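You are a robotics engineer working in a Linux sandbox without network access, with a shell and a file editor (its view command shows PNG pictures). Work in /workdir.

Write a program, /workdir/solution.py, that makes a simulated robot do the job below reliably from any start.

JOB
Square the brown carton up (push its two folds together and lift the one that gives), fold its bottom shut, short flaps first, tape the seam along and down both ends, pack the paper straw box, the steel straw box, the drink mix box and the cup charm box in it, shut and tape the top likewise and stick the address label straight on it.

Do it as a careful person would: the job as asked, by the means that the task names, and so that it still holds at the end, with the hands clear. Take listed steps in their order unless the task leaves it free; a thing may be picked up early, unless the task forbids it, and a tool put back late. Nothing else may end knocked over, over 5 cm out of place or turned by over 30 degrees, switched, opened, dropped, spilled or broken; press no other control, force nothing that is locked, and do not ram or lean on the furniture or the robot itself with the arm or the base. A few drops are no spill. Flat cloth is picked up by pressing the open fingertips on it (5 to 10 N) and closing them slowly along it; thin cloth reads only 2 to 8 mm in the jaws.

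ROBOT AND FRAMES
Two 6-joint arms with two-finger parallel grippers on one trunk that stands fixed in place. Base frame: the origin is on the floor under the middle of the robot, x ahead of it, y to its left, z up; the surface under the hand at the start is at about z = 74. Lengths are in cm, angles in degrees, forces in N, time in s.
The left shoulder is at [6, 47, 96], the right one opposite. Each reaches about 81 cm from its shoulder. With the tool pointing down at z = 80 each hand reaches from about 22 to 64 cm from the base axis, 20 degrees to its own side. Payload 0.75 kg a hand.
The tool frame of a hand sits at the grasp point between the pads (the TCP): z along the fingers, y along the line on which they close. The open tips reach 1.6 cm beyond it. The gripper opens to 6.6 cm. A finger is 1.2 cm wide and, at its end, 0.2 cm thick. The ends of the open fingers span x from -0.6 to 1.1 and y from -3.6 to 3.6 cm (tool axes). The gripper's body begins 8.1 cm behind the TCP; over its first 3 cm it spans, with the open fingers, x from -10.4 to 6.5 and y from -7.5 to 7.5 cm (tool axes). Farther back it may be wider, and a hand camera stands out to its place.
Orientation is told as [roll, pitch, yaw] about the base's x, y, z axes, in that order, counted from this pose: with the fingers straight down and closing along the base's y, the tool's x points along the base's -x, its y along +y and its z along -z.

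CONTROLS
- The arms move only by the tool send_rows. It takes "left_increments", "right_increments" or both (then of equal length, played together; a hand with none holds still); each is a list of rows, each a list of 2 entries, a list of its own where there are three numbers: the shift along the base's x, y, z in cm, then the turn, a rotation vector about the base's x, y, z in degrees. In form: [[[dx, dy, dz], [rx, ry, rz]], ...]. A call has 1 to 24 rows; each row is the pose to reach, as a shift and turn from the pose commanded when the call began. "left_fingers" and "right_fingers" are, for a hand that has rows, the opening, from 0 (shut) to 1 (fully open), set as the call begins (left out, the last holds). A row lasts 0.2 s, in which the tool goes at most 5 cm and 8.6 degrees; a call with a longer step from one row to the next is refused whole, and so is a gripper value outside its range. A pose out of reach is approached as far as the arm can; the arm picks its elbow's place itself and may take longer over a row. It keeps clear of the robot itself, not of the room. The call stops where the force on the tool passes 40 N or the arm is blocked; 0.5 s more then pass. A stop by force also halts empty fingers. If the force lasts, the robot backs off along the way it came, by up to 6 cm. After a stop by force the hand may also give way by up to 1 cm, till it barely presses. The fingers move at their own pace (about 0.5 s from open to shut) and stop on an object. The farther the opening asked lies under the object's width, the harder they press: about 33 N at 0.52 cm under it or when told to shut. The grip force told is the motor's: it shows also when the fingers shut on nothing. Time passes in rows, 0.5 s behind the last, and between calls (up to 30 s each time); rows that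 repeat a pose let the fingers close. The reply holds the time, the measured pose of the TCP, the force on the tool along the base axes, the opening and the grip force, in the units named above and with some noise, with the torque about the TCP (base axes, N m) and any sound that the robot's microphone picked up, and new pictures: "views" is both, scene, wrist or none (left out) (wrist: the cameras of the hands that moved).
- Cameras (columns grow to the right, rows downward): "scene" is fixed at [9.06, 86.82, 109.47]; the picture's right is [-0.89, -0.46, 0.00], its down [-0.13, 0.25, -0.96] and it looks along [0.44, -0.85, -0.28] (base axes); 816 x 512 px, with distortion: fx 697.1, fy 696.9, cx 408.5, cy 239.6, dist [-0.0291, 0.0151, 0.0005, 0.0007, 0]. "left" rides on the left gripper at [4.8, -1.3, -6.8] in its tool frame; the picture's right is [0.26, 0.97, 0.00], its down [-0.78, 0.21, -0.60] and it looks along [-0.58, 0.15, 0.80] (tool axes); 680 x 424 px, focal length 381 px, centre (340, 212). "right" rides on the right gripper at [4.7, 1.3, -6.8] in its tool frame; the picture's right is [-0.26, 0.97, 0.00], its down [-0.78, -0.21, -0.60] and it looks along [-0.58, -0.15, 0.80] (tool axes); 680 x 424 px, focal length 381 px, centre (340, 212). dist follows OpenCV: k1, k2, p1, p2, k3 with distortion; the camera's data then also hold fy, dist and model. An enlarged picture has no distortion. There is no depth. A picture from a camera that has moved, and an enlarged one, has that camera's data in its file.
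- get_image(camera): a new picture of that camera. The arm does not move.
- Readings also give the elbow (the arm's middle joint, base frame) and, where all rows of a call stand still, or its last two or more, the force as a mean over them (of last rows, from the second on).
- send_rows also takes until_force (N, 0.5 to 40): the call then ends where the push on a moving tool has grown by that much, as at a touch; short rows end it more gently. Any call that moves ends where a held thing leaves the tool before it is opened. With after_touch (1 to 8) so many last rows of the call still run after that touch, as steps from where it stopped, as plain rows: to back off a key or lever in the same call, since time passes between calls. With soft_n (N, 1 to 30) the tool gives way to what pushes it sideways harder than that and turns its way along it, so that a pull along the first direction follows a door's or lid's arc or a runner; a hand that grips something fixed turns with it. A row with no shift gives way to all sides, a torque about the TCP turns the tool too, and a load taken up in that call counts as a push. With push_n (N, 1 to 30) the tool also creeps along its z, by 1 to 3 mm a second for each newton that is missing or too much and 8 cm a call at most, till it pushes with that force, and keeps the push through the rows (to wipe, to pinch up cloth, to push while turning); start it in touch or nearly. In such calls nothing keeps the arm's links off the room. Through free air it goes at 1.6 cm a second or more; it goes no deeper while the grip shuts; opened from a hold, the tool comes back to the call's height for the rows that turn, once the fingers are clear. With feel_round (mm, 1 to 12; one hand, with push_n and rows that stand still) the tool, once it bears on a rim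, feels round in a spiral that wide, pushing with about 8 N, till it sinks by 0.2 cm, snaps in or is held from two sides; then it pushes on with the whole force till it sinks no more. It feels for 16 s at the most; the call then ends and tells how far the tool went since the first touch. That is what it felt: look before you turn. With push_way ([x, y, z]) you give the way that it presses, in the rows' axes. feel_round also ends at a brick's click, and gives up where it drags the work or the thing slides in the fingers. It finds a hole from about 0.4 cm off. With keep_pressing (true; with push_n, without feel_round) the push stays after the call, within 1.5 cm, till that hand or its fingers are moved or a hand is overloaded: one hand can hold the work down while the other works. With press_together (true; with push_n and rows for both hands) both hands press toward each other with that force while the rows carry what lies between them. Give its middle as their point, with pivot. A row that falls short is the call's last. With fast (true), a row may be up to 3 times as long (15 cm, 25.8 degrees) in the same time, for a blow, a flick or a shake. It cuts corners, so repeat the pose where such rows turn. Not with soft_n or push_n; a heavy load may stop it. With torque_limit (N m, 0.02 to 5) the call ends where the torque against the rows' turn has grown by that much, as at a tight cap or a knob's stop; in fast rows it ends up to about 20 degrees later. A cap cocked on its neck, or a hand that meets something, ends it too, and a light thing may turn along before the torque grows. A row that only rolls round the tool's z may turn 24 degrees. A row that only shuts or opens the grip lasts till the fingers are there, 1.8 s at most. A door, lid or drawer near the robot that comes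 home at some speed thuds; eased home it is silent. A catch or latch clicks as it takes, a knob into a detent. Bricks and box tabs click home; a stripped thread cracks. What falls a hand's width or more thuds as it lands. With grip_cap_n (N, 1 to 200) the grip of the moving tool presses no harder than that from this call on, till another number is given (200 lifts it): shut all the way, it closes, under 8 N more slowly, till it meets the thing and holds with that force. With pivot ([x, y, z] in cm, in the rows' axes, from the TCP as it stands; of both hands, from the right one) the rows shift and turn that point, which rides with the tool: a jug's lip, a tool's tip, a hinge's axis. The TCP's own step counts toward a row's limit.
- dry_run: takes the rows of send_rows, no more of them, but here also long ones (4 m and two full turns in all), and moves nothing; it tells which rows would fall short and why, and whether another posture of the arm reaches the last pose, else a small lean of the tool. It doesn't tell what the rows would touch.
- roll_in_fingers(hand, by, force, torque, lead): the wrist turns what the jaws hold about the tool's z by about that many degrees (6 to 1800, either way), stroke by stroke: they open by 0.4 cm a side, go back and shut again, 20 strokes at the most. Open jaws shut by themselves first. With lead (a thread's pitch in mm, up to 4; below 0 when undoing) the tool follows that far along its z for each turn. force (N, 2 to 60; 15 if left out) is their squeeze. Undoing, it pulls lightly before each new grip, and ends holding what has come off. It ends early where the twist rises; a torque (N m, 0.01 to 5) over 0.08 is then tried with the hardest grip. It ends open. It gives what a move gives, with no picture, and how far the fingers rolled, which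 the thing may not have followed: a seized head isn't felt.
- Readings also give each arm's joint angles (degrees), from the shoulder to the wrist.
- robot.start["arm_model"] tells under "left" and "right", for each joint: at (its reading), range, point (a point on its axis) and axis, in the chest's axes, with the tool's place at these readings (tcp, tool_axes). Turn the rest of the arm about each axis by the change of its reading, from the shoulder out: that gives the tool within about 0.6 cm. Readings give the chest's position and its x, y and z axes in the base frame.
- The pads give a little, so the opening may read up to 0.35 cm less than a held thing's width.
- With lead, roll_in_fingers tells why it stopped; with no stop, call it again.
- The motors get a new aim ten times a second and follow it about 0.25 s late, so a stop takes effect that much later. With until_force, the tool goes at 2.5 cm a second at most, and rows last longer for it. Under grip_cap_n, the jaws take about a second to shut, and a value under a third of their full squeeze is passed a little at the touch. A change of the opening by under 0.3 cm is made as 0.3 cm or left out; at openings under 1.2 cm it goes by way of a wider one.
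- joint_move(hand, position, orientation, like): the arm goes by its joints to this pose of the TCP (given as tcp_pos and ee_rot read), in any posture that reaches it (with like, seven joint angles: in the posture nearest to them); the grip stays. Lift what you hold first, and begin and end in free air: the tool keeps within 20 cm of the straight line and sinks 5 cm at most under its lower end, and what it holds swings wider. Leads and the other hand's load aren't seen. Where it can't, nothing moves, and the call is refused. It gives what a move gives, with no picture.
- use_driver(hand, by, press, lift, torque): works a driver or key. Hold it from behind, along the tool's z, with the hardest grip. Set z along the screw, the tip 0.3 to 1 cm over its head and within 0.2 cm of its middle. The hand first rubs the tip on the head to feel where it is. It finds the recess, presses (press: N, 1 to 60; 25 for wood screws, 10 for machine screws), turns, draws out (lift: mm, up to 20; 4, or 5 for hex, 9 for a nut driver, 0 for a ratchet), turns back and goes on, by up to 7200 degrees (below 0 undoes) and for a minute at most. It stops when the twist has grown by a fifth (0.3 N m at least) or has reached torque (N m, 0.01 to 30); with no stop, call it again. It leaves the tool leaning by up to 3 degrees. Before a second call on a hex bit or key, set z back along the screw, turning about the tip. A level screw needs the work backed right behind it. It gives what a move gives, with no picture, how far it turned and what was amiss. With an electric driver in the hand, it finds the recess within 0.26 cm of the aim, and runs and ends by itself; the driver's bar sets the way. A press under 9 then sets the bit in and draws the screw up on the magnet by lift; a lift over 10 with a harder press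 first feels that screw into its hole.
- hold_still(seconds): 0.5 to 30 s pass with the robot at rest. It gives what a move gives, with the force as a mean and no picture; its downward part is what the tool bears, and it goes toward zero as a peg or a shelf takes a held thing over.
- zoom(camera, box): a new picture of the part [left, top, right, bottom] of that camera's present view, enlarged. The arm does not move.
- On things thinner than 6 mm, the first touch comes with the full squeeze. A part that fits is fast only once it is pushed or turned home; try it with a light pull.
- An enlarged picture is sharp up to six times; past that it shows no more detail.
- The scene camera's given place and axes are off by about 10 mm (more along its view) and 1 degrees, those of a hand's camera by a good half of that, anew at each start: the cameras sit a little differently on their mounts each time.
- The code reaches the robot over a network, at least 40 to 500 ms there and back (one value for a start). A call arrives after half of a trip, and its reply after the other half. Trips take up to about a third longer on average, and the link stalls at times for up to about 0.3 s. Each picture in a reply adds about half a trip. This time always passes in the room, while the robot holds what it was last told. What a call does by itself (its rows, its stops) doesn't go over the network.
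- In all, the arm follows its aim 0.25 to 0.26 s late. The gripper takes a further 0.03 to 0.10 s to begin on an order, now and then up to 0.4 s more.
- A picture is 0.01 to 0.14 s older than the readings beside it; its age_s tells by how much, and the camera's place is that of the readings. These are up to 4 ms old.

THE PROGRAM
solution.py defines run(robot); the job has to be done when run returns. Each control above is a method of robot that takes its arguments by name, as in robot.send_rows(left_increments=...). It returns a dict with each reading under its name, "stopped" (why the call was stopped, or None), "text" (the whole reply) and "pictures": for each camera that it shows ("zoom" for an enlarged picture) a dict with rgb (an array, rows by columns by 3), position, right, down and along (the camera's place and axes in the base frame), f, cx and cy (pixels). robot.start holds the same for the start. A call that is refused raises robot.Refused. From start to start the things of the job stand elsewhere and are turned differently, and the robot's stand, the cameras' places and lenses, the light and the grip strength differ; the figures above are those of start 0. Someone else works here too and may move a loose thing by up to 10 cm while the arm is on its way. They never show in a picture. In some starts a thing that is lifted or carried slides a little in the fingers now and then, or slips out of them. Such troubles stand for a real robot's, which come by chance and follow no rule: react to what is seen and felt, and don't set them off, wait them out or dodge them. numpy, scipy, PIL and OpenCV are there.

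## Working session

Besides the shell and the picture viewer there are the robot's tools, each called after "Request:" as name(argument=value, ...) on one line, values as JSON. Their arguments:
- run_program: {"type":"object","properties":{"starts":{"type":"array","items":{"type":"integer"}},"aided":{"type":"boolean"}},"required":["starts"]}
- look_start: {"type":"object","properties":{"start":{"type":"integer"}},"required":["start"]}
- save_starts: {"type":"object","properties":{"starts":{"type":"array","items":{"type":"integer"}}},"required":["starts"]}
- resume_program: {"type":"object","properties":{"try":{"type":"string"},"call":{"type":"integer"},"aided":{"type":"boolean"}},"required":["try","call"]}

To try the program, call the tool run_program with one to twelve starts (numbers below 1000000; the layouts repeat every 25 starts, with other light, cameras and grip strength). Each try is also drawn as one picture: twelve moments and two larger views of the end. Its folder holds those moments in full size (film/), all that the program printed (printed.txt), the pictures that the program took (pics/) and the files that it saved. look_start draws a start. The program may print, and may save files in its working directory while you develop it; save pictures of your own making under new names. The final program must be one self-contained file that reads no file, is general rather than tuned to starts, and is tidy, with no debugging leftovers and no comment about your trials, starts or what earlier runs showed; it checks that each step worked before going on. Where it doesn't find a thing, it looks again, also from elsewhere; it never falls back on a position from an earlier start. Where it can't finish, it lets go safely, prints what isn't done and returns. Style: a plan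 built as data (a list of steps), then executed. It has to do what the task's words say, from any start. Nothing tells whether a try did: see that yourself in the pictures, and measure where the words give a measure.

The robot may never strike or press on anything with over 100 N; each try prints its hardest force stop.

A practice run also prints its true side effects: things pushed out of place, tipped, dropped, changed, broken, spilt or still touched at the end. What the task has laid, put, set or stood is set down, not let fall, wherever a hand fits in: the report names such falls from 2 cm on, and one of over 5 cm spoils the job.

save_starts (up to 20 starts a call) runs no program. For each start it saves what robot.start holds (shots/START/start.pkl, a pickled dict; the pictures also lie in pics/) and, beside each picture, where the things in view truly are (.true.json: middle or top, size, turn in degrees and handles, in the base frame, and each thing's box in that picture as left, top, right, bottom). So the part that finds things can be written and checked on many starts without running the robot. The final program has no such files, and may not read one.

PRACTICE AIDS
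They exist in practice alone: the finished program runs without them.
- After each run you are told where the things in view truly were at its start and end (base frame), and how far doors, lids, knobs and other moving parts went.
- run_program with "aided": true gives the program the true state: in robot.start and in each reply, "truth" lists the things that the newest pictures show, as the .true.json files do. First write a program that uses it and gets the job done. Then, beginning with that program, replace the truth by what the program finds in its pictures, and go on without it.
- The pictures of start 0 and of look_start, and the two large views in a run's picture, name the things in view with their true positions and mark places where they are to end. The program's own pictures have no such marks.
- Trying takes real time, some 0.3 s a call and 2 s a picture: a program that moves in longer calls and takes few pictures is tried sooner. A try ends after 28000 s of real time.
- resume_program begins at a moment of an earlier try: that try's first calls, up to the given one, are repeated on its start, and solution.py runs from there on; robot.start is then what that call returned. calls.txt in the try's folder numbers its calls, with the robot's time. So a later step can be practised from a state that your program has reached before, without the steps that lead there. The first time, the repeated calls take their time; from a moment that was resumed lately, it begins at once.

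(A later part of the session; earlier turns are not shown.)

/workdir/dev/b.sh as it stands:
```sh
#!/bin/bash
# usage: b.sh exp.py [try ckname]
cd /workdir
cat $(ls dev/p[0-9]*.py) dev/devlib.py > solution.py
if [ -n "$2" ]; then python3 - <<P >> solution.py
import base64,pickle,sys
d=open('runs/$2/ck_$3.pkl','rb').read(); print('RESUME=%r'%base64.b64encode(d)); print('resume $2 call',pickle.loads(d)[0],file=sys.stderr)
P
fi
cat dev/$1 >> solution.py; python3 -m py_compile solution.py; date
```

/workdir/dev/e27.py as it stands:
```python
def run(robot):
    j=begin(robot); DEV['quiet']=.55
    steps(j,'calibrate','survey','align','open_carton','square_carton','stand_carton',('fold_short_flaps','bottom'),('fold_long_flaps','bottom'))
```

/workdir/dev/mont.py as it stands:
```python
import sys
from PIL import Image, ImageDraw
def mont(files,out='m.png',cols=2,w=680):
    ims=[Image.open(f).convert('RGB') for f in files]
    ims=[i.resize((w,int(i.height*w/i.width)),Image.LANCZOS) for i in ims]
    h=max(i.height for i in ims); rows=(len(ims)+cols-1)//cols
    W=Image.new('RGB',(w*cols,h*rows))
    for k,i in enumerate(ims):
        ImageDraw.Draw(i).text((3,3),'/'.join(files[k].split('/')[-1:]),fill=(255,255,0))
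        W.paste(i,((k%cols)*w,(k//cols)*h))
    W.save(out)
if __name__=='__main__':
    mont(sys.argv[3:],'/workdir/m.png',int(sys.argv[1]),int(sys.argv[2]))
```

```bash
cd /workdir && cat dev/p6_fold.py; dev/b.sh e27.py
```

```text
# ---------------------------------------------------------------- squaring and folding the carton

RIGHT_FOLD = -LENGTH / 2 - WIDTH


class Folding(Bench):
    """The steps that give the carton its shape."""

    def work_place(self, y, z, axes):
        """Where the standing carton is worked on: in reach of both arms, short of the label's feeder."""
        return Pose((np.clip(self.label.p[0] - 15, 36.5, 39), y, TABLE + z), axes)

    def align(self):
        """Slide the flat carton, caged by its bottom flaps, square to the robot and away from the feeder."""
        def cage(at, room, height, force=0):
            left = at_tip(vec(-8.3, LENGTH / 2 - BOARD + 0.7 + room, height), lean(-Y, 4))
            right = at_tip(vec(-8.3, RIGHT_FOLD + BOARD - 0.7 - room, height), lean(X, 16, -Y))
            down = -1.0 * Z * (height == 0)
            return dict(left=Push(at @ left, down - force * at.r[:, 1]), right=Push(at @ right, down + force * at.r[:, 1]))

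        rig, goods = self.rig, min(pose.p[1] for pose in self.goods.values())
        goal = level((np.clip(self.label.p[0] - 14, 39, 44), min(self.label.p[1] + 37.5, goods - 19.5), TABLE), 0)
        for _ in range(3):
            if np.all(goal.gap(self.carton.footing()) < vec(2, 5)):
                return
            self.approach(lambda: cage(self.carton.footing(), 1.5, 13), dict(left=5.3, right=0))
            footing = self.carton.footing()
            rig.move(**cage(footing, 1.5, 2), rest=1)
            rig.settle(*HANDS)
            rig.move(**cage(footing, 1.5, 0), step=1.5)
            rig.move(**cage(footing, 0, 0, 8), step=1)
            rig.move(**cage(goal, 0, 0, 8), step=1, spin=2.5, rest=2)
            rig.move(**cage(goal, 1.2, 1), step=1.5)
            rig.move(**cage(goal, 1.5, 13))
            self.set_carton(self.carton.moved(goal @ footing.inv() @ self.carton.pose))
            self.find_carton()
        raise Trouble("the flat carton does not slide into place")

    def open_carton(self):
        """Push the two folds together and lift the right one, which gives once the fingers lie flush on the folds."""
        def left(force, tilt, room=0.0, lift=0.0):
            tips = at_tip(vec(0, LENGTH / 2 + 1.1 + room, lift), lean(-Y, tilt, -Y))
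            return Push(at @ tips, at.r @ vec(0, -force, -3 * (lift == 0)))

        def right(force, tilt, angle=0.0, room=0.0, lift=0.0):
            fold = vec(0, -LENGTH / 2, lift + 1.1 * sind(tilt)) + turn(X, -angle) @ vec(0, -WIDTH - 0.2 - room, 0)
            return Push(at @ at_tip(fold, lean(Y, tilt)), at.r @ vec(0, force, -3 * (angle == lift == 0)))

        def standoffs():
            nonlocal at
            at = self.carton.footing()
            return dict(left=left(0, 10, 2, 12), right=right(0, 18, 0, 2, 12))

        def span():
            return np.linalg.norm(rig.left.pose @ (TIP * Z) - rig.right.pose @ (TIP * Z))

        rig, at = self.rig, None
        self.approach(standoffs, dict(left=5.3, right=5.3))
        before = at
        rig.move(left=left(0, 10, 1.8, 1.5), right=right(0, 18, 0, 1.8, 1.5), rest=1)
        rig.settle(*HANDS)
        rig.move(left=left(0, 10, 1.5), right=right(0, 18, 0, 1.5), step=1.5)
        for force, tilt in [(30, 14), (33, 9), (33, 16), (35, 12)]:
            rig.move(left=[left(0, tilt, -1.2), left(force, tilt)], right=[right(0, 18, 0, -1.2), right(force, 21)], step=1, rest=1)
            flat = span()
            if flat < LENGTH + WIDTH - 0.4:
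                raise Trouble("a fingertip has slid over a fold")
            rig.move(left=[left(force, tilt + change) for change in (0, 3, -5, 0)], step=0.5, spin=1.2,
                     right=[right(force, 22 + change, angle) for change, angle in ((0, 6), (4, 7), (-5, 8), (0, 10))])
            rig.move(left=left(14, tilt), right=[right(22, 22, 20), right(14, 22, 38)], step=0.8, rest=1)
            print('span',force,flat,span())  # DEV
            if span() < flat - 0.9:
                break
            rig.move(left=[left(10, tilt), left(0, tilt, 1)], right=[right(10, 22, 1), right(0, 18, 0, 1)], step=1)
        else:
            raise Trouble("the carton has not opened")
        at = level((46, min(at.p[1], 14.5), TABLE), 0)
        rig.move(left=left(11, 27, 0, 0.1), right=right(11, 22, 48, 0, -0.8), step=1.5, spin=4)
        rig.move(right=[right(11, 22, angle, 0, -1.2) for angle in (60, 70)], step=1.5, rest=6)
        rig.move(left=left(0, 27, 1.5, 4), right=right(0, 22, 35, 2), step=1.5)
        rig.move(left=left(0, 20, 4.5, 17), right=right(0, 22, 35, 2.5, 10))
        self.set_carton(self.carton.moved(at @ before.inv() @ self.carton.pose).opened(35))
        self.find_carton({"opening": 35})
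        if self.carton.opening < 18:
            raise Trouble("the carton has not stayed open")

    def square_carton(self):
        """With the front flap pinned down, push the walls past square so that they spring back to it."""
        def pin(x, z):
            return at_tip(vec(x, -2, z), lean(unit((1, -0.8, 0)), 45))

        def push(angle, room=0.0):
            radius, tilt = np.interp(angle, [30, 70], [13.5, 12]), np.interp(angle, [35, 80, 130], [20, 35, 45])
            return at_tip(vec(0, -LENGTH / 2 - room, 0) + turn(X, -angle) @ vec(0, -radius, -0.9), lean(Y, tilt))

        rig = self.rig
        self.approach(lambda: dict(left=self.carton.footing() @ pin(-13.5, 15),
                                   right=self.carton.footing() @ push(self.carton.opening, 2.3) + 12 * Z), dict(left=1.5, right=4.5))
        at, first = self.carton.footing(), int(self.carton.opening)
        rig.move(left=at @ pin(-13, 2.5), right=at @ push(first, 2.3), rest=1)
        rig.settle("left")
        rig.move(left=[at @ pin(-10.2, 2), Push(at @ pin(-10.2, 0.8), -13 * Z)], step=1.5, rest=1)
        rig.move(right=[at @ push(angle) for angle in range(first, 143, 5)], step=1.5, rest=12)
        rig.move(right=[at @ push(angle) for angle in range(140, 65, -10)], step=2)
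        rig.move(left=[at @ pin(-10.2, 2), at @ pin(-13.5, 3), at @ pin(-14.5, 16)], right=at @ push(75, 3) + 8 * Z, step=2.5)
        self.set_carton(self.carton.opened(85))
        self.find_carton({"opening": 30})
        if self.carton.opening < 76:
            raise Trouble("the carton is not square")

    def stand_carton(self):
        """Take the lying carton by its upper bottom flap and stand it on its top flaps."""
        def pinch(back=0, lift=0):
            flap, side = self.carton.flap("back", "bottom"), self.carton.pose.r[:, 0]
            axes = aim(-flap.r[:, 2] - 1.1 * side, -flap.r[:, 2])
            return Pose(flap @ vec(0, 0, 6) + side - back * axes[:, 2] + lift * Z, axes)

        rig = self.rig
        rig.travel(right=PARK["right"])
        self.approach(lambda: dict(left=pinch(5, 10)), dict(left=4.5))
        rig.move(left=pinch(4.8), rest=1)
        rig.settle("left")
        rig.move(left=pinch(), step=2, rest=1)
        rig.grip(left=0)
        if rig.left.gap < 0.1:
            raise Trouble("the flap is not between the fingers")
        hold = self.carton.pose.inv() @ pinch()
        goal = self.work_place(-6, HEIGHT / 2 + FLAP, np.column_stack([Y, X, -Z]))
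        rig.move(left=sweep("left", rig.left.joints, hold, self.carton.pose + 8 * Z, goal + 2.5 * Z), step=2, spin=7.5)
        rig.move(left=(goal - 0.4 * Z) @ hold, step=1, rest=1)
        rig.grip(left=4)
        rig.move(left=rig.left.goal @ Pose(-7 * Z))
        self.set_carton(self.carton.moved(goal))
        self.find_carton({"opening": 8})

    def fold_short_flaps(self, end):
        """Push both at once, so that the carton stays, and far past level, since they spring back."""
        def push(wall, angle):
            tilt = np.interp(angle, [0, 90, 130], [38, 32, 22])
            return at_tip(self.carton.flap(wall, end, angle) @ vec(0, -0.3, 5) + 1.3 * away,
                          lean(self.carton.wall(wall).r[:, 1], tilt, -away))

        def both(angles, lift=0):
            return {hand: [push(wall, angle) + lift * Z for angle in angles] for hand, wall in zip(HANDS, walls)}

        rig, flaps = self.rig, [(wall, end) for wall in SHORT]
        walls, away = self.carton.sides()[:2], self.carton.upright().r[:, 0]
        first = min(self.carton.flaps[flap] for flap in flaps) - 25
        self.approach(lambda: both([min(first, 0)], 10), dict(left=0, right=0))
        rig.move(**both([first]), rest=1)
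        rig.settle(*HANDS)
        rig.move(**both(np.linspace(first, 150, 18)), step=1.5, rest=15)
        rig.move(**both(range(150, 59, -10)), step=2)
        rig.move(**both([50], 8))
        self.set_carton(self.carton.bent(dict.fromkeys(flaps, 78)))
        self.find_carton({"opening": 4, **dict.fromkeys(flaps, 30)})
        if min(self.carton.flaps[flap] for flap in flaps) < 65:
            raise Trouble("a short flap has sprung back")

    def fold_long_flaps(self, end):
        """One hand holds the short flaps under while the other turns the near flap over them; then the far flap."""
        def pinch(hand, angle, back=0):
            flap, side = self.carton.flap(walls[hand], end, angle), SIDE[hand] * self.carton.upright().r[:, 1]
            axes = aim(-side - 0.25 * flap.r[:, 2], -flap.r[:, 2])
            return Pose(flap @ vec(0, 0, 4.6) + 9.8 * side - back * axes[:, 2], axes)

        def wedge(depth):
            top = self.carton.upright()
            return at_tip(top @ vec(2.3, 0, HEIGHT / 2 - BOARD / 2 - depth), aim(-Z, -top.r[:, 0]))

        def take(hand):
            rig.move(**{hand: pinch(hand, first[hand], 4)}, rest=1)
            rig.settle(hand)
            rig.move(**{hand: pinch(hand, first[hand])}, step=2, rest=1)
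            rig.grip(**{hand: 0})
            if rig.arms[hand].gap < 0.1:
                raise Trouble("a long flap is not between the fingers")

        def roll(hand, low, high):
            return [pinch(hand, angle) for angle in np.linspace(low, high, 10)]

        rig, walls = self.rig, dict(zip(HANDS, self.carton.sides()[2:]))
        first = {hand: self.carton.flaps[wall, end] for hand, wall in walls.items()}
        self.approach(lambda: dict(left=[pinch("left", first["left"], 9) + 5 * Z] + roll("left", 0, 80), right=wedge(-10) - 5 * Y),
                      dict(left=3.5))
        take("left")
        rig.move(right=wedge(-6), rest=1)
        rig.settle("right")
        rig.move(right=wedge(1.5), step=1.5, rest=1)
        rig.move(left=roll("left", first["left"], 50), rest=1)
        rig.move(right=[wedge(-5), wedge(-10) - 5 * Y], step=2)
        rig.move(left=roll("left", 50, 75))
        rig.travel(right=[pinch("right", first["right"], 8) + 4 * Z] + roll("right", 0, 80), gaps=dict(right=3.5))
        take("right")
        rig.move(right=roll("right", first["right"], 75), rest=12)
        rig.move(**{hand: roll(hand, 70, 45) for hand in HANDS})
        rig.grip(left=3, right=3)
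        rig.move(**{hand: pinch(hand, 45, 6) for hand in HANDS}, step=2)
        flaps = [(wall, end) for wall in LONG]
        self.set_carton(self.carton.bent({**dict.fromkeys(flaps, 42), **{(wall, end): 85 for wall in SHORT}}))
        self.find_carton({"opening": 4, **dict.fromkeys(flaps, 35)})
        if min(self.carton.flaps[flap] for flap in flaps) < 28:
            raise Trouble("a long flap is not over the short ones")
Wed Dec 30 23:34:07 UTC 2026
```

Request:
run_program(starts=[6,9], aided=true)

```text
start 6: the program ran to its end; ended at 305 s after 132 calls; force stops 0; side effects: none; picture: runs/065_start6/film.png
truly, at the start (base frame, cm): brown carton middle [46.4, 9.2, 74.2], turned -80.0 degrees; paper straw box middle [45.8, 50.0, 76.0], turned -7.0 degrees; brown carton inside top [42.3, 8.4, 81.3], turned -80.0 degrees; steel straw box middle [44.9, 42.8, 75.6], turned -7.0 degrees; drink mix box middle [49.2, 34.8, 76.2], turned -7.0 degrees; cup charm box middle [38.9, 36.1, 75.9], turned -7.0 degrees; address label middle [54.4, -22.0, 81.5], turned -90.0 degrees; red tape gun middle [44.9, -39.5, 76.9], turned 5.0 degrees; white goods tray middle [44.9, 42.7, 74.6], turned -97.0 degrees; brown carton left bottom flap middle [37.9, 11.2, 74.8], turned to 0.0 degrees (shut 90.0, open 0.0); brown carton left wall middle [45.8, 12.6, 74.8], turned to 2.0 degrees (shut 90.0, open 0.0); brown carton front bottom flap middle [38.2, 7.7, 74.2], turned to 0.0 degrees (shut 90.0, open 0.0); brown carton left top flap middle [53.7, 14.0, 74.8], turned to 0.0 degrees (shut 90.0, open 0.0); brown carton front top flap middle [54.7, 10.6, 74.2], turned to 0.0 degrees (shut 90.0, open 0.0)
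truly, at the end (base frame, cm): brown carton middle [49.5, 15.5, 74.2], turned -91.0 degrees; paper straw box middle [45.8, 50.0, 76.0], turned -7.0 degrees; brown carton inside top [45.3, 15.6, 81.3], turned -91.0 degrees; steel straw box middle [44.9, 42.8, 75.6], turned -7.0 degrees; drink mix box middle [49.2, 34.8, 76.2], turned -7.0 degrees; cup charm box middle [38.9, 36.1, 75.9], turned -7.0 degrees; address label middle [54.4, -22.0, 81.5], turned -90.0 degrees; brown carton back bottom flap middle [40.8, 3.4, 81.2], turned to 0.5 degrees (shut 90.0, open 0.0); brown carton back wall middle [49.2, 3.2, 81.2], turned to 151.6 degrees (shut 90.0, open 0.0); white goods tray middle [44.9, 42.7, 74.6], turned -97.0 degrees; brown carton right bottom flap middle [41.1, -1.0, 77.6], turned to 1.0 degrees (shut 90.0, open 0.0); brown carton right wall middle [49.1, -1.2, 77.5], turned to 28.4 degrees (shut 90.0, open 0.0); label feeder middle [57.0, -22.0, 77.7], turned -90.0 degrees; brown carton back top flap middle [57.6, 3.0, 81.2], turned to 0.1 degrees (shut 90.0, open 0.0); brown carton right top flap middle [57.1, -1.4, 77.5], turned to -0.1 degrees (shut 90.0, open 0.0); brown carton left bottom flap middle [41.6, 20.1, 77.8], turned to 0.5 degrees (shut 90.0, open 0.0)
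truly, parts that move: brown carton left bottom flap turns from 90 (shut) to 0 (open) degrees: 0 at the start, 0 to 0.5 on the way, 0.5 at the end; brown carton left wall turns from 90 (shut) to 0 (open) degrees: 2 at the start, 2 to 74.9 on the way, 28.4 at the end; brown carton front bottom flap turns from 90 (shut) to 0 (open) degrees: 0 at the start, 0 to 1.1 on the way, 0 at the end; brown carton left top flap turns from 90 (shut) to 0 (open) degrees: 0 at the start, 0 to 0.1 on the way, 0.1 at the end; brown carton front top flap turns from 90 (shut) to 0 (open) degrees: 0 at the start, 0 to 0.5 on the way, 0.5 at the end; brown carton back bottom flap turns from 90 (shut) to 0 (open) degrees: 0 at the start, 0 to 0.5 on the way, 0.5 at the end; brown carton back wall turns from 90 (shut) to 0 (open) degrees: 178 at the start, 105.1 to 178 on the way, 151.6 at the end; brown carton back top flap turns from 90 (shut) to 0 (open) degrees: 0 at the start, 0 to 0.1 on the way, 0.1 at the end
== calibrate
== survey
drink mix box #50 sup=0.01 p=[58.  26.9 76.2] yaw=-48.0  err=[ 8.8 -7.9  0. ] -41.0
drink mix box #52 sup=0.47 p=[49.2 35.2 76.2] yaw=-0.8  err=[0.  0.4 0. ] 6.2
== align
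carton #72 sup=0.98 p=[41.1  8.6 74.6] yaw=90 ez=0.00 o=2  ERR=[ 0.1  0.3 -0. ][-0. -0. -0.] o0 
== open_carton
span 30 36.06142266088572 35.92440182924236
span 33 36.170188409186245 35.98114440565813
span 33 36.109195374599565 35.89825555270139
span 35 36.02078048325849 34.30631249899988
carton #104 sup=0.89 p=[48.2  8.  77.6] yaw=92 ez=0.00 o=27  ERR=[ 0.2  0.4 -0. ][ 0.  0. -0.] o0 
== square_carton
carton #121 sup=0.14 p=[49.  10.5 80. ] yaw=88 ez=0.00 o=54  ERR=[-0.4  1.1  2.3][-0.  0. -1.] o25 
carton #121 sup=0.14 p=[49.  10.5 80. ] yaw=88 ez=0.00 o=54  ERR=[-0.4  1.1  2.3][-0.  0. -1.] o25 
carton #126 sup=0.14 p=[49.  10.5 80. ] yaw=88 ez=0.00 o=54  ERR=[-0.4  1.2  2.3][-0. -0. -0.] o25 
carton #126 sup=0.14 p=[49.  10.5 80. ] yaw=88 ez=0.00 o=54  ERR=[-0.4  1.2  2.3][-0. -0. -0.] o25 
carton #131 sup=0.14 p=[49.  10.5 80. ] yaw=88 ez=0.00 o=54  ERR=[-0.4  1.1  2.3][-0. -0. -1.] o25 
carton #131 sup=0.14 p=[49.  10.5 80. ] yaw=88 ez=0.00 o=54  ERR=[-0.4  1.1  2.3][-0. -0. -1.] o25 
TROUBLE the carton was not found
  true end #132 p=[49.4  9.4 77.7] yaw=89 ez=-0.00 o=28

start 9: the program ran to its end; ended at 375 s after 151 calls; force stops 0; side effects: none; picture: runs/065_start9/film.png
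truly, at the start (base frame, cm): brown carton middle [42.4, -5.9, 74.2], turned -82.0 degrees; paper straw box middle [46.2, 36.5, 76.0], turned -7.0 degrees; brown carton inside top [38.3, -6.5, 81.3], turned -82.0 degrees; steel straw box middle [45.3, 29.3, 75.6], turned -7.0 degrees; drink mix box middle [49.5, 21.3, 76.2], turned -7.0 degrees; cup charm box middle [39.2, 22.6, 75.9], turned -7.0 degrees; address label middle [51.0, -36.4, 81.5], turned -93.0 degrees; white goods tray middle [45.2, 29.2, 74.6], turned -97.0 degrees; brown carton left bottom flap middle [34.0, -3.6, 74.8], turned to 0.0 degrees (shut 90.0, open 0.0); brown carton front bottom flap middle [34.1, -7.1, 74.2], turned to 0.0 degrees (shut 90.0, open 0.0); brown carton back bottom flap middle [36.1, -20.9, 75.1], turned to 0.0 degrees (shut 90.0, open 0.0); brown carton left wall middle [41.9, -2.4, 74.8], turned to 2.0 degrees (shut 90.0, open 0.0); brown carton left top flap middle [49.8, -1.3, 74.8], turned to 0.0 degrees (shut 90.0, open 0.0); brown carton right bottom flap middle [37.0, -24.4, 74.4], turned to -0.0 degrees (shut 90.0, open 0.0); brown carton back wall middle [44.4, -19.8, 75.1], turned to 178.0 degrees (shut 90.0, open 0.0); brown carton front top flap middle [50.7, -4.7, 74.2], turned to 0.0 degrees (shut 90.0, open 0.0)
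truly, at the end (base frame, cm): brown carton middle [30.1, -5.4, 85.9], turned -89.0 degrees; paper straw box middle [46.2, 36.5, 76.0], turned -7.0 degrees; brown carton inside top [37.3, -5.3, 90.1], turned -89.0 degrees; steel straw box middle [45.3, 29.3, 75.6], turned -7.0 degrees; drink mix box middle [49.5, 21.3, 76.2], turned -7.0 degrees; cup charm box middle [39.2, 22.6, 75.9], turned -7.0 degrees; address label middle [51.0, -36.4, 81.5], turned -93.0 degrees; brown carton right bottom flap middle [37.5, -16.7, 93.9], turned to -0.0 degrees (shut 90.0, open 0.0); brown carton left bottom flap middle [37.1, 4.7, 93.9], turned to -0.2 degrees (shut 90.0, open 0.0); brown carton right wall middle [37.5, -16.7, 85.9], turned to 83.8 degrees (shut 90.0, open 0.0); brown carton left wall middle [37.1, 4.7, 85.9], turned to 83.8 degrees (shut 90.0, open 0.0); brown carton front bottom flap middle [30.1, -5.4, 94.3], turned to -0.0 degrees (shut 90.0, open 0.0); brown carton back bottom flap middle [44.4, -6.6, 94.3], turned to 0.6 degrees (shut 90.0, open 0.0); brown carton right top flap middle [37.5, -16.7, 77.9], turned to 0.0 degrees (shut 90.0, open 0.0); brown carton left top flap middle [37.1, 4.7, 77.9], turned to 0.0 degrees (shut 90.0, open 0.0); brown carton back wall middle [44.4, -6.6, 85.9], turned to 96.2 degrees (shut 90.0, open 0.0)
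truly, parts that move: brown carton left bottom flap turns from 90 (shut) to 0 (open) degrees: 0 at the start, -0.2 to 0.6 on the way, -0.2 at the end; brown carton front bottom flap turns from 90 (shut) to 0 (open) degrees: 0 at the start, 0 to 0 on the way, -0 at the end; brown carton back bottom flap turns from 90 (shut) to 0 (open) degrees: 0 at the start, -1.3 to 0.6 on the way, 0.6 at the end; brown carton left wall turns from 90 (shut) to 0 (open) degrees: 2 at the start, 2 to 86 on the way, 83.8 at the end; brown carton left top flap turns from 90 (shut) to 0 (open) degrees: 0 at the start, 0 to 0 on the way, 0 at the end; brown carton right bottom flap turns from 90 (shut) to 0 (open) degrees: -0 at the start, -0 to -0 on the way, -0 at the end; brown carton back wall turns from 90 (shut) to 0 (open) degrees: 178 at the start, 45 to 178 on the way, 96.2 at the end; brown carton front top flap turns from 90 (shut) to 0 (open) degrees: 0 at the start, 0 to 0.6 on the way, 0.6 at the end
== calibrate
== survey
paper straw box #47 sup=0.38 p=[45.7 36.9 76. ] yaw=-4.7  err=[-0.5  0.4  0. ] 2.3
== align
carton #67 sup=0.92 p=[39.5 -5.  74.6] yaw=89 ez=0.00 o=2  ERR=[-0.5  0.2 -0. ][-0. -0. -0.] o0 
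== open_carton
span 30 35.91706559651563 34.24133415791132
carton #87 sup=0.80 p=[45.  -3.4 77.5] yaw=90 ez=0.00 o=27  ERR=[-0.5  0.2 -0.1][ 0. -0. -0.] o-0 
== square_carton
carton #104 sup=0.64 p=[47.1  2.5 81.3] yaw=87 ez=0.00 o=85  ERR=[-0.5  0.2 -0. ][-0. -0. -0.] o-1 
carton #104 sup=0.64 p=[47.1  2.5 81.3] yaw=87 ez=0.00 o=85  ERR=[-0.5  0.2 -0. ][-0. -0. -0.] o-1 
carton #108 sup=0.67 p=[47.1  2.5 81.3] yaw=87 ez=0.00 o=85  ERR=[-0.5  0.2 -0. ][-0. -0. -0.] o-1 
carton #108 sup=0.67 p=[47.1  2.5 81.3] yaw=87 ez=0.00 o=85  ERR=[-0.5  0.2 -0. ][-0. -0. -0.] o-1 
carton #112 sup=0.71 p=[47.1  2.5 81.3] yaw=87 ez=0.00 o=85  ERR=[-0.5  0.2 -0. ][-0. -0. -0.] o-1 
== stand_carton
glance #117 sup=0.21 p=[47.2  2.4 81.3] yaw=88 ez=0.00 o=85  ERR=[-0.4  0.1 -0. ][-0. -0.  1.] o-1 
carton #123 sup=0.63 p=[47.1  2.6 81.3] yaw=87 ez=0.00 o=85  ERR=[-0.5  0.2 -0. ][-0. -0. -1.] o-1 
carton #123 sup=0.63 p=[47.1  2.6 81.3] yaw=87 ez=0.00 o=85  ERR=[-0.5  0.2 -0. ][-0. -0. -1.] o-1 
carton #127 sup=0.70 p=[47.1  2.5 81.3] yaw=87 ez=0.00 o=85  ERR=[-0.5  0.2 -0. ][-0. -0. -0.] o-1 
carton #142 sup=0.46 p=[36.5 -6.  85.8] yaw=91 ez=-1.00 o=83  ERR=[-0.8  0.  -0.1][-0.  0. -0.] o-1 
carton #142 sup=0.46 p=[36.5 -6.  85.8] yaw=91 ez=-1.00 o=83  ERR=[-0.8  0.  -0.1][-0.  0. -0.] o-1 
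carton #146 sup=0.46 p=[36.5 -6.  85.8] yaw=91 ez=-1.00 o=83  ERR=[-0.8  0.  -0.1][-0. -0. -0.] o-1 
carton #146 sup=0.46 p=[36.5 -6.  85.8] yaw=91 ez=-1.00 o=83  ERR=[-0.8  0.  -0.1][-0. -0. -0.] o-1 
carton #150 sup=0.46 p=[36.5 -6.  85.8] yaw=91 ez=-1.00 o=83  ERR=[-0.8  0.  -0.1][-0.  0. -0.] o-1 
carton #150 sup=0.46 p=[36.5 -6.  85.8] yaw=91 ez=-1.00 o=83  ERR=[-0.8  0.  -0.1][-0.  0. -0.] o-1 
TROUBLE the carton was not found
  true end #151 p=[37.3 -6.  85.9] yaw=91 ez=-1.00 o=84
```

```bash
cd /workdir && cat dev/e22.py dev/e23.py dev/e24.py; grep -n "def gun_at" -A60 dev/devlib_old.py
```

```text
def run(robot):
    b=begin(robot); c=b.carton; ex,ey,_=c.pose.r.T
    take_gun(b,-7.7); assert b.hold.r[2,2]>-.1
    def G(x,z,lam,y=0): return gun_at(c.pose@vec(x,y,-z),-ex,lam)@b.hold
    W=10.86+1.25; TOP=4.98+1.25
    def holder(z,ln=33,y=6.5): return at_tip(c.pose@vec(y,0,-4.98-z),lean(-ex,ln))
    g=gun_at(vec(38,-32,92),unit(vec(-.4,-1,0)),15)@b.hold; print(ik('right',g))
    b.move(right=[b.right.goal+vec(-4,0,6),g],spin=5,rest=1); rehold(b,'show')
    b.swing(left=[holder(8),holder(0)],gaps=dict(left=6.6)); b.settle('left')
    b.move(left=[holder(.3),Push(holder(.3),-12*Z)],step=1.5,rest=1); st(b,'held',['left']); c=see(b,'held',45); ex,ey,_=c.pose.r.T
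    look=c.pose@vec(-3,0,-6)
    b.move(right=[G(-15,TOP+6,35),G(-1,TOP+3,25)],spin=5,rest=1); b.settle('right'); rehold(b,'near')
    b.move(right=G(0,TOP+1.5,25),rest=1); b.settle('right'); gsee(b,'near',look)
    R=b.hold.inv()@ROLLER_
    b.move(right=[G(0,TOP,25),Push(G(0,TOP-.5,25),-8*Z,R)],step=.5,rest=1); gsee(b,'press',look)
    b.move(right=Push(G(-8,TOP-.5,25),-8*Z,R),step=.5,rest=1); gsee(b,'rolled',look)
    b.move(right=[G(-8,TOP+1.5,25),G(-13,TOP+10,40),G(-25,TOP+8,50)],step=1.5,rest=1)
    b.move(left=[holder(.3),holder(5)],step=1.5,rest=1); c=see(b,'off',45)
    push=lambda y,up=0: at_tip(vec(38.5,y,84+up),lean(-Y,42))
    y0=c.pose.p[1]+10.86
    b.move(left=[push(y0+4,12),push(y0+2)],rest=2); b.settle('left')
    b.move(left=push(-18+10.86),step=1,rest=2); c=see(b,'pushed',45); ex,ey,_=c.pose.r.T
    b.move(left=[push(-18+14),push(-18+14,14)],rest=2,gaps=dict(left=0))
    d=-ex*sind(25)+ey*cosd(25)
    holder=lambda z: at_tip(c.pose@vec(5,-5.5,-4.98-z),lean(d,47)@turn(Z,30))
    b.swing(left=[holder(5),holder(0)]); b.settle('left')
    b.move(left=[holder(.7),Push(holder(.7),-16*Z)],step=1,rest=1); st(b,'held',['left'])
    b.move(right=[G(-5,TOP+4,40),G(W+1,TOP+1.5,20),G(W+2,1,12)],step=2,spin=4,rest=1); b.settle('right'); rehold(b,'near')
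    b.move(right=G(W+1,1,10),rest=1); b.settle('right'); gsee(b,'near',c.pose@vec(8,0,-5),30)
    ck(b,'wall')
    g=G(W,1,10)
    for phi in (0,3,6,9,12):
        p=Push(g.turned(turn(g.r[:,1]*0+(g@b.hold.inv()).r[:,2],-phi),g.p),-ex*phi/3,R); print(ik('right',p),c.pose.inv()@(p@R))
        b.move(right=p,step=.5,spin=1.5,rest=1); gsee(b,phi,c.pose@vec(8,0,-5),30)
def run(robot):
    b=begin(robot); c=b.carton; ex,ey,_=c.pose.r.T
    top=c.pose@vec(0,0,-4.98)
    def at(x,z,psi,lam,F,off=0):
        n=ex*cosd(psi)+Z*sind(psi)
        return rolling(b,gun_at(top+x*ex+z*Z+(1.25+off)*n,-ex,lam),-F*n)
    def go(*w):
        g=at(*w); b.move(right=g,step=.6,spin=2,rest=1)
        o=zoom_at(b,c.pose@vec(w[0],0,-8),40); t=gun_true(o,b.right.pose@b.hold.inv(),b.right.pose.r[:,1]); r=c.pose.inv()@(t@ROLLER_)
        print(w,'m%.0f'%ik('right',g)[1],'true',r.round(1),'lam %.0f'%atand(t.r[2,1],-t.r[2,0]),'tilt %.1f'%(57*t.r[2,2]),'steer %.1f'%(57*t.r[:,2]@ex),'tq',b.right.torque[0],carton_true(o,c).pose.p.round(1))
    E=10.86
    b.move(left=Push(b.left.goal,-23*Z),rest=1)
    go(E,-4.3,0,10,0,1); rehold(b); go(E,-4.3,0,10,0,.5)
    for w in [(E,-4.3,0,9,6),(E,-2.3,0,10,6),(E,-.7,0,12,6),(E,0,45,15,5),(10,0,90,18,7),(7,0,90,22,7),(4,0,90,25,7),(4,0,90,25,0,.5)]: go(*w)
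    rehold(b)
    for w in [(4,0,90,25,0,.5),(4,0,90,25,7),(0,0,90,30,7),(-3,0,90,35,7),(-3,0,90,35,0,.5)]: go(*w)
    rehold(b)
    for w in [(-3,0,90,35,0,.5),(-3,0,90,35,7),(-7,0,90,40,7),(-10,0,90,40,7),(-10,0,90,40,0,1),(-E,0,135,55,0,1.5),(-E,-1.8,180,62,0,1)]: go(*w)
    for w in [(-E,-1.5,180,62,6),(-E,-3.5,180,62,6),(-E,-5.5,180,62,6),(-E,-5.5,180,62,0,1)]: go(*w)
    ck(b,'down')
    for k in range(3,12,2):
        b.move(right=at(-E,-5.5+k*.7,180,50,0,1+k*.7),step=1,rest=1); print(k)
        if 'snap' in b.reply['text']: break
    b.move(right=at(-E,8,180,40,0,10),step=2)
    b.move(left=[b.left.goal+0*Z,b.left.goal+vec(-3,12,8)],step=2,rest=1); see(b,'end',35)
    ck(b,'taped')
def run(robot):
    b=begin(robot); c=b.carton
    put_gun(b); ck(b,'gunback')
    P=c.pose; ex=P.r[:,0]
    goal=Pose([40,-6,TABLE+5.1],np.column_stack([Y,-X,Z]))
    def hand(h,Q,roll,d,F=0):
        s=1 if h=='left' else -1
        tilt=np.interp(roll,[0,60,120,180],[15,15,0,-28])
        n=s*Q.r[:,0]; up=Q.r[:,2]*-1
        axes=aim(-n*cosd(tilt)-up*sind(tilt),CAM*up)
        return Push(at_tip(Q@vec(s*(10.86+d),0,0.5),axes),-n*F)
    def path(sense):
        out=[]
        for k in range(13):
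            r=15*k; out.append((Pose((P.p*(1-k/12)+goal.p*k/12)*vec(1,1,0)+Z*92,turn(Z,(wrap(90-atand(ex[1],ex[0])))*k/12)@turn(ex,sense*r)@P.r),r))
        return out
    best=None
    for CAM in (1,-1):
        for sense in (1,-1):
            m=[ik(h,[hand(h,Q,r,0) for Q,r in path(sense)]) for h in HANDS]
            print(CAM,sense,m,[min(abs(ik(h,hand(h,Q,r,0))[0][4]) for Q,r in path(sense)) for h in HANDS])
            if best is None or min(m[0][1],m[1][1])>best[0]: best=(min(m[0][1],m[1][1]),CAM,sense)
    _,CAM,sense=best; W=path(sense)
    both=lambda Q,r,d,F=0:{h:hand(h,Q,r,d,F) for h in HANDS}
    b.swing(**{h:[hand(h,P,0,4)+14*Z]+[hand(h,Q,r,0) for Q,r in W] for h in HANDS},gaps=dict(left=6.6,right=6.6))
    b.move(**both(P,0,2),rest=1); b.settle(*HANDS)
    b.move(**both(P,0,0),step=1); b.move(**both(P,0,0,10),rest=2); st(b,'held'); see(b,'held')
    b.move(**both(W[0][0],0,0,10),step=1.5,rest=1); st(b,'up'); see(b,'up',prior=c.moved(W[0][0]))
    for part in (W[1:7],W[7:]):
        b.move(**{h:[hand(h,Q,r,0,10) for Q,r in part] for h in HANDS},spin=6,rest=1); st(b,'rolled'); see(b,'rolled',prior=c.moved(part[-1][0]))
    b.move(**both(goal-.3*Z,180,0,10),step=1.2,rest=1); st(b,'down'); see(b,'down',prior=c.moved(goal))
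    b.move(**both(goal,180,0),rest=1); b.move(**both(goal,180,4),step=1.5); b.move(**both(goal+16*Z,180,6)); see(b,'free')
    ck(b,'over')
62:def gun_at(P,travel,lam):
63-    t=unit(travel); gx=-Z*cosd(lam)-t*sind(lam); gy=-t*cosd(lam)+Z*sind(lam); R=np.column_stack([gx,gy,np.cross(gx,gy)])
64-    return Pose(P-R@ROLLER_,R)
65-def rehold(b,tag=''):
66-    g=b.right.pose@b.hold.inv(); o=zoom_at(b,g.p,45); e=gun_true(o,g,b.right.pose.r[:,1])
67-    if e is None: print(tag,'gun unseen'); return
68-    b.hold=h=e.inv()@b.right.pose
69-    print(tag,'tcp in gun',h.p,'beta',round(atand(h.r[0,2],-h.r[2,2]),1),'tooly',h.r[:,1],'roller',e@ROLLER_,'gx',e.r[:,0],'F',b.right.force,'g',b.right.gap,cst(o)[-40:])
70-def carton_true(o,prior):
71-    t=T(o); fl=dict(prior.flaps); th=prior.opening
72-    for w in WALLS:
73-        for e in ENDS:
74-            if f'{w} {e} flap' in t: fl[w,e]=t[f'{w} {e} flap']['now']
75-    for w in ('left','right','back'):
76-        if f'{w} wall' in t: th=t[f'{w} wall']['now'] if w!='back' else 180-t[f'{w} wall']['now']
77-    def mk(x): return Carton(Pose(prior.pose.p+x[:3],turn(x[3:6])@prior.pose.r),th,fl)
78-    def f(x):
79-        c=mk(x); r=[x*1e-3]
80-        if 'brown carton' in t: r.append(c.wall('front').p-t['brown carton']['centre'])
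81-        for w in WALLS:
82-            if f'{w} wall' in t: r.append(c.wall(w).p-t[f'{w} wall']['centre'])
83-            for e in ENDS:
84-                d=t.get(f'{w} {e} flap')
85-                if d: F=c.flap(w,e); r+=[F.p-d['pivot'],F@vec(0,0,3.5)-d['centre']]
86-        return np.concatenate(r)
87-    s=optimize.least_squares(f,np.zeros(6)); c=mk(s.x); c.err=np.abs(s.fun).max(); return c
88-def cs(c):
89-    return f"p={c.pose.p.round(1)} ex={c.pose.r[:,0].round(2)} ez={c.pose.r[:,2].round(2)} open={c.opening:.0f} bot(f,l,b,r)={[round(c.flaps[w,'bottom']) for w in WALLS]} top={[round(c.flaps[w,'top']) for w in WALLS]} err={getattr(c,'err',0):.1f}"
90-def see(b,tag='',size=55,prior=None):
91-    prior=prior or b.carton
92-    o=zoom_at(b,prior.pose.p,size); b.carton=carton_true(o,prior); print(tag,f'#{b.robot.n}',cs(b.carton)); return b.carton
93-def lean(toward,a,cam=None):
94-    return aim(-Z*cosd(a)+toward*sind(a),-toward if cam is None else cam)
95-def carry(b,goal,roll,gam=34,lift=5,sq=1.0,dz=0):
96-    c=b.carton; P=c.pose; ex=P.r[:,0]*np.sign(P.r[1,0]); hold={}
97-    for h,s in (('left',1),('right',-1)):
98-        off=turn(ex,-roll/2)@Z; n=s*ex
99-        axes=aim(-n*cosd(gam)-off*sind(gam),off)
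100-        hold[h]=lambda d,n=n,axes=axes: P.inv()@at_tip(P.p+n*(10.86+d)+dz*Z,axes)
101-    at=lambda Q,d,up=0:{h:Q@hold[h](d)+up*Z for h in HANDS}
102-    for h in HANDS: print(h,inverse(h,at(P,0)[h]).round(),inverse(h,at(goal,0)[h]).round())
103-    b.swing(**at(P,5,12),gaps=dict(left=6,right=6)); b.move(**at(P,2.5),rest=1); b.settle(*HANDS)
104-    b.move(**at(P,-sq),step=1,rest=2); st(b,'held'); see(b,'held')
105-    top=max(P.p[2],goal.p[2])+lift
106-    way=[P+(top-P.p[2])*Z]; end=goal+(top-goal.p[2])*Z
107-    way+=[way[0].toward(end,k/12) for k in range(1,13)]
108-    b.move(**{h:[at(Q,-sq)[h] for Q in way] for h in HANDS},step=2,spin=8); st(b,'rolled'); see(b,'rolled',prior=c.moved(end))
109-    b.move(**at(goal-.3*Z,-sq),step=1,rest=1); st(b,'down'); see(b,'down')
110-    b.move(**at(goal,3),step=1.5); b.move(**at(goal,6,14)); return see(b,'free')
111-def sweep(hand,hold,P0,P1,near=None,n=16):
112-    a=inverse(hand,P0@hold,near); e=inverse(hand,P1@hold,EASY_POSTURE); out=[]; c=hold.inv().p
113-    for k in range(1,n+1):
114-        q=a+(e-a)*k/n; want=P0.p+(P1.p-P0.p)*k/n
115-        q[:3]=optimize.least_squares(lambda x: forward(hand,np.r_[x,q[3:]])@c-want,q[:3]).x
116-        out.append(forward(hand,q))
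117-    return out
118-def take_gun(b,gx=-9.5):
119-    t=dict(centre=[50.9,-44.6,76.9],yaw=-2); G=level(t['centre'],t['yaw'])
120-    hold=Pose([gx,-1.83,-0.3],aim(-Z,-X))
121-    g=(G@hold); g=g.turned(turn(Z,3.5),g.p)
122-    b.swing(right=g+14*Z); b.move(right=g+5*Z,rest=1,gaps=dict(right=5)); b.settle('right')
```

```bash
cd /workdir && cat dev/vm.sh; ls runs/065_start6 | head -80 | tr '\n' ' '; ls runs/065_start9 | tr '\n' ' '; cat dev/off.py
```

```text
#!/bin/bash
# usage: vm.sh rundir cols width pattern [tail n] [head n]
cd /workdir/runs/$1*/ 2>/dev/null || cd /workdir/runs/$1; python3 /workdir/dev/mont.py $2 $3 $(ls v*.jpg | grep -E "$4" | tail -${5:-100} | head -${6:-100})
calls.txt ck_align.pkl ck_calibrate.pkl ck_open_carton.pkl ck_survey.pkl film film.png pics printed.txt solution.py v0003_001_flat.jpg v0003_flat.pkl v0043_002_cal.jpg v0043_003_cal.jpg v0043_004_cal.jpg v0043_005_cal.jpg v0043_006_cal.jpg v0043_007_cal.jpg v0043_008_cal.jpg v0043_009_cal.jpg v0043_010_cal.jpg v0043_011_cal.jpg v0043_012_cal.jpg v0043_013_cal.jpg v0043_014_cal.jpg v0043_015_cal.jpg v0045_016_label.jpg v0045_label.pkl v0047_017_tape.jpg v0047_tape.pkl v0050_018_steel.jpg v0050_019_paper.jpg v0050_020_drink.jpg v0050_021_cup.jpg v0050_cup.pkl v0050_drink.pkl v0050_paper.pkl v0050_steel.pkl v0052_022_drink.jpg v0052_drink.pkl v0054_023_drink.jpg v0054_drink.pkl v0059_024_glance.jpg v0059_025_glance.jpg v0059_glance.pkl v0072_026_carton.jpg v0072_027_carton.jpg v0072_carton.pkl v0076_028_glance.jpg v0076_029_glance.jpg v0076_glance.pkl v0104_030_carton.jpg v0104_031_carton.jpg v0104_carton.pkl v0108_032_glance.jpg v0108_033_glance.jpg v0108_glance.pkl v0121_034_carton.jpg v0121_035_carton.jpg v0121_036_carton.jpg v0121_037_carton.jpg v0121_carton.pkl v0126_038_carton.jpg v0126_039_carton.jpg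 v0126_040_carton.jpg v0126_041_carton.jpg v0126_042_carton.jpg v0126_043_carton.jpg v0126_044_carton.jpg v0126_045_carton.jpg v0126_carton.pkl v0131_046_carton.jpg v0131_047_carton.jpg v0131_048_carton.jpg v0131_049_carton.jpg v0131_050_carton.jpg v0131_051_carton.jpg v0131_052_carton.jpg v0131_053_carton.jpg v0131_054_carton.jpg calls.txt ck_align.pkl ck_calibrate.pkl ck_open_carton.pkl ck_square_carton.pkl ck_survey.pkl film film.png pics printed.txt solution.py v0003_001_flat.jpg v0003_flat.pkl v0040_002_cal.jpg v0040_003_cal.jpg v0040_004_cal.jpg v0040_005_cal.jpg v0040_006_cal.jpg v0040_007_cal.jpg v0040_008_cal.jpg v0040_009_cal.jpg v0040_010_cal.jpg v0040_011_cal.jpg v0040_012_cal.jpg v0040_013_cal.jpg v0040_014_cal.jpg v0040_015_cal.jpg v0042_016_label.jpg v0042_label.pkl v0044_017_tape.jpg v0044_tape.pkl v0047_018_steel.jpg v0047_019_paper.jpg v0047_020_drink.jpg v0047_021_cup.jpg v0047_cup.pkl v0047_drink.pkl v0047_paper.pkl v0047_steel.pkl v0049_022_paper.jpg v0049_paper.pkl v0054_023_glance.jpg v0054_024_glance.jpg v0054_glance.pkl v0067_025_carton.jpg v0067_026_carton.jpg v0067_carton.pkl v0071_027_glance.jpg v0071_028_glance.jpg v0071_glance.pkl v0087_029_carton.jpg v0087_030_carton.jpg v0087_carton.pkl v0091_031_glance.jpg v0091_032_glance.jpg v0091_glance.pkl v0104_033_carton.jpg v0104_034_carton.jpg v0104_035_carton.jpg v0104_036_carton.jpg v0104_carton.pkl v0108_037_carton.jpg v0108_038_carton.jpg v0108_039_carton.jpg v0108_040_carton.jpg v0108_041_carton.jpg v0108_042_carton.jpg v0108_043_carton.jpg v0108_044_carton.jpg v0108_carton.pkl v0112_045_carton.jpg v0112_046_carton.jpg v0112_047_carton.jpg v0112_048_carton.jpg v0112_049_carton.jpg v0112_050_carton.jpg v0112_carton.pkl v0117_051_glance.jpg v0117_glance.pkl v0123_052_carton.jpg v0123_053_carton.jpg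 v0123_054_carton.jpg v0123_055_carton.jpg v0123_carton.pkl v0127_056_carton.jpg v0127_057_carton.jpg v0127_058_carton.jpg v0127_059_carton.jpg v0127_carton.pkl v0142_060_carton.jpg v0142_061_carton.jpg v0142_062_carton.jpg v0142_063_carton.jpg v0142_carton.pkl v0146_064_carton.jpg v0146_065_carton.jpg v0146_066_carton.jpg v0146_067_carton.jpg v0146_068_carton.jpg v0146_069_carton.jpg v0146_070_carton.jpg v0146_071_carton.jpg v0146_carton.pkl v0150_072_carton.jpg v0150_073_carton.jpg v0150_074_carton.jpg v0150_075_carton.jpg v0150_076_carton.jpg v0150_077_carton.jpg v0150_078_carton.jpg v0150_079_carton.jpg v0150_080_carton.jpg v0150_081_carton.jpg v0150_082_carton.jpg v0150_083_carton.jpg v0150_carton.pkl import glob,json,time
for f in sorted(glob.glob('/workdir/dev/p[0-9]*.py'))+['/workdir/dev/devlib.py']: exec(open(f).read())
def loadpic(path):
    d=json.load(open(path[:-4]+'.json')); d={k:(np.array(v) if isinstance(v,list) else v) for k,v in d.items()}
    d['rgb']=cv2.imread(path)[:,:,::-1].copy(); return d
def campose(p):
    u,_,v=np.linalg.svd(np.column_stack([p['right'],p['down'],p['along']])); return Pose(p['position'],u@v)
def montage(ims,cols,w=520,name='m.png'):
    ims=[cv2.resize(i,(w,int(w*i.shape[0]/i.shape[1])),interpolation=cv2.INTER_AREA) for i in ims]
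    while len(ims)%cols: ims.append(ims[0]*0)
    cv2.imwrite('/workdir/'+name,np.vstack([np.hstack(ims[i:i+cols]) for i in range(0,len(ims),cols)])[:,:,::-1])
def loadviews(f):
    V,t,seen=pickle.load(open(f,'rb'))
    return [View(cv2.imdecode(im,1),Camera(Pose(p,r),380.6,vec(339.5,211.5)),w) for im,p,r,w in V],t,seen
```

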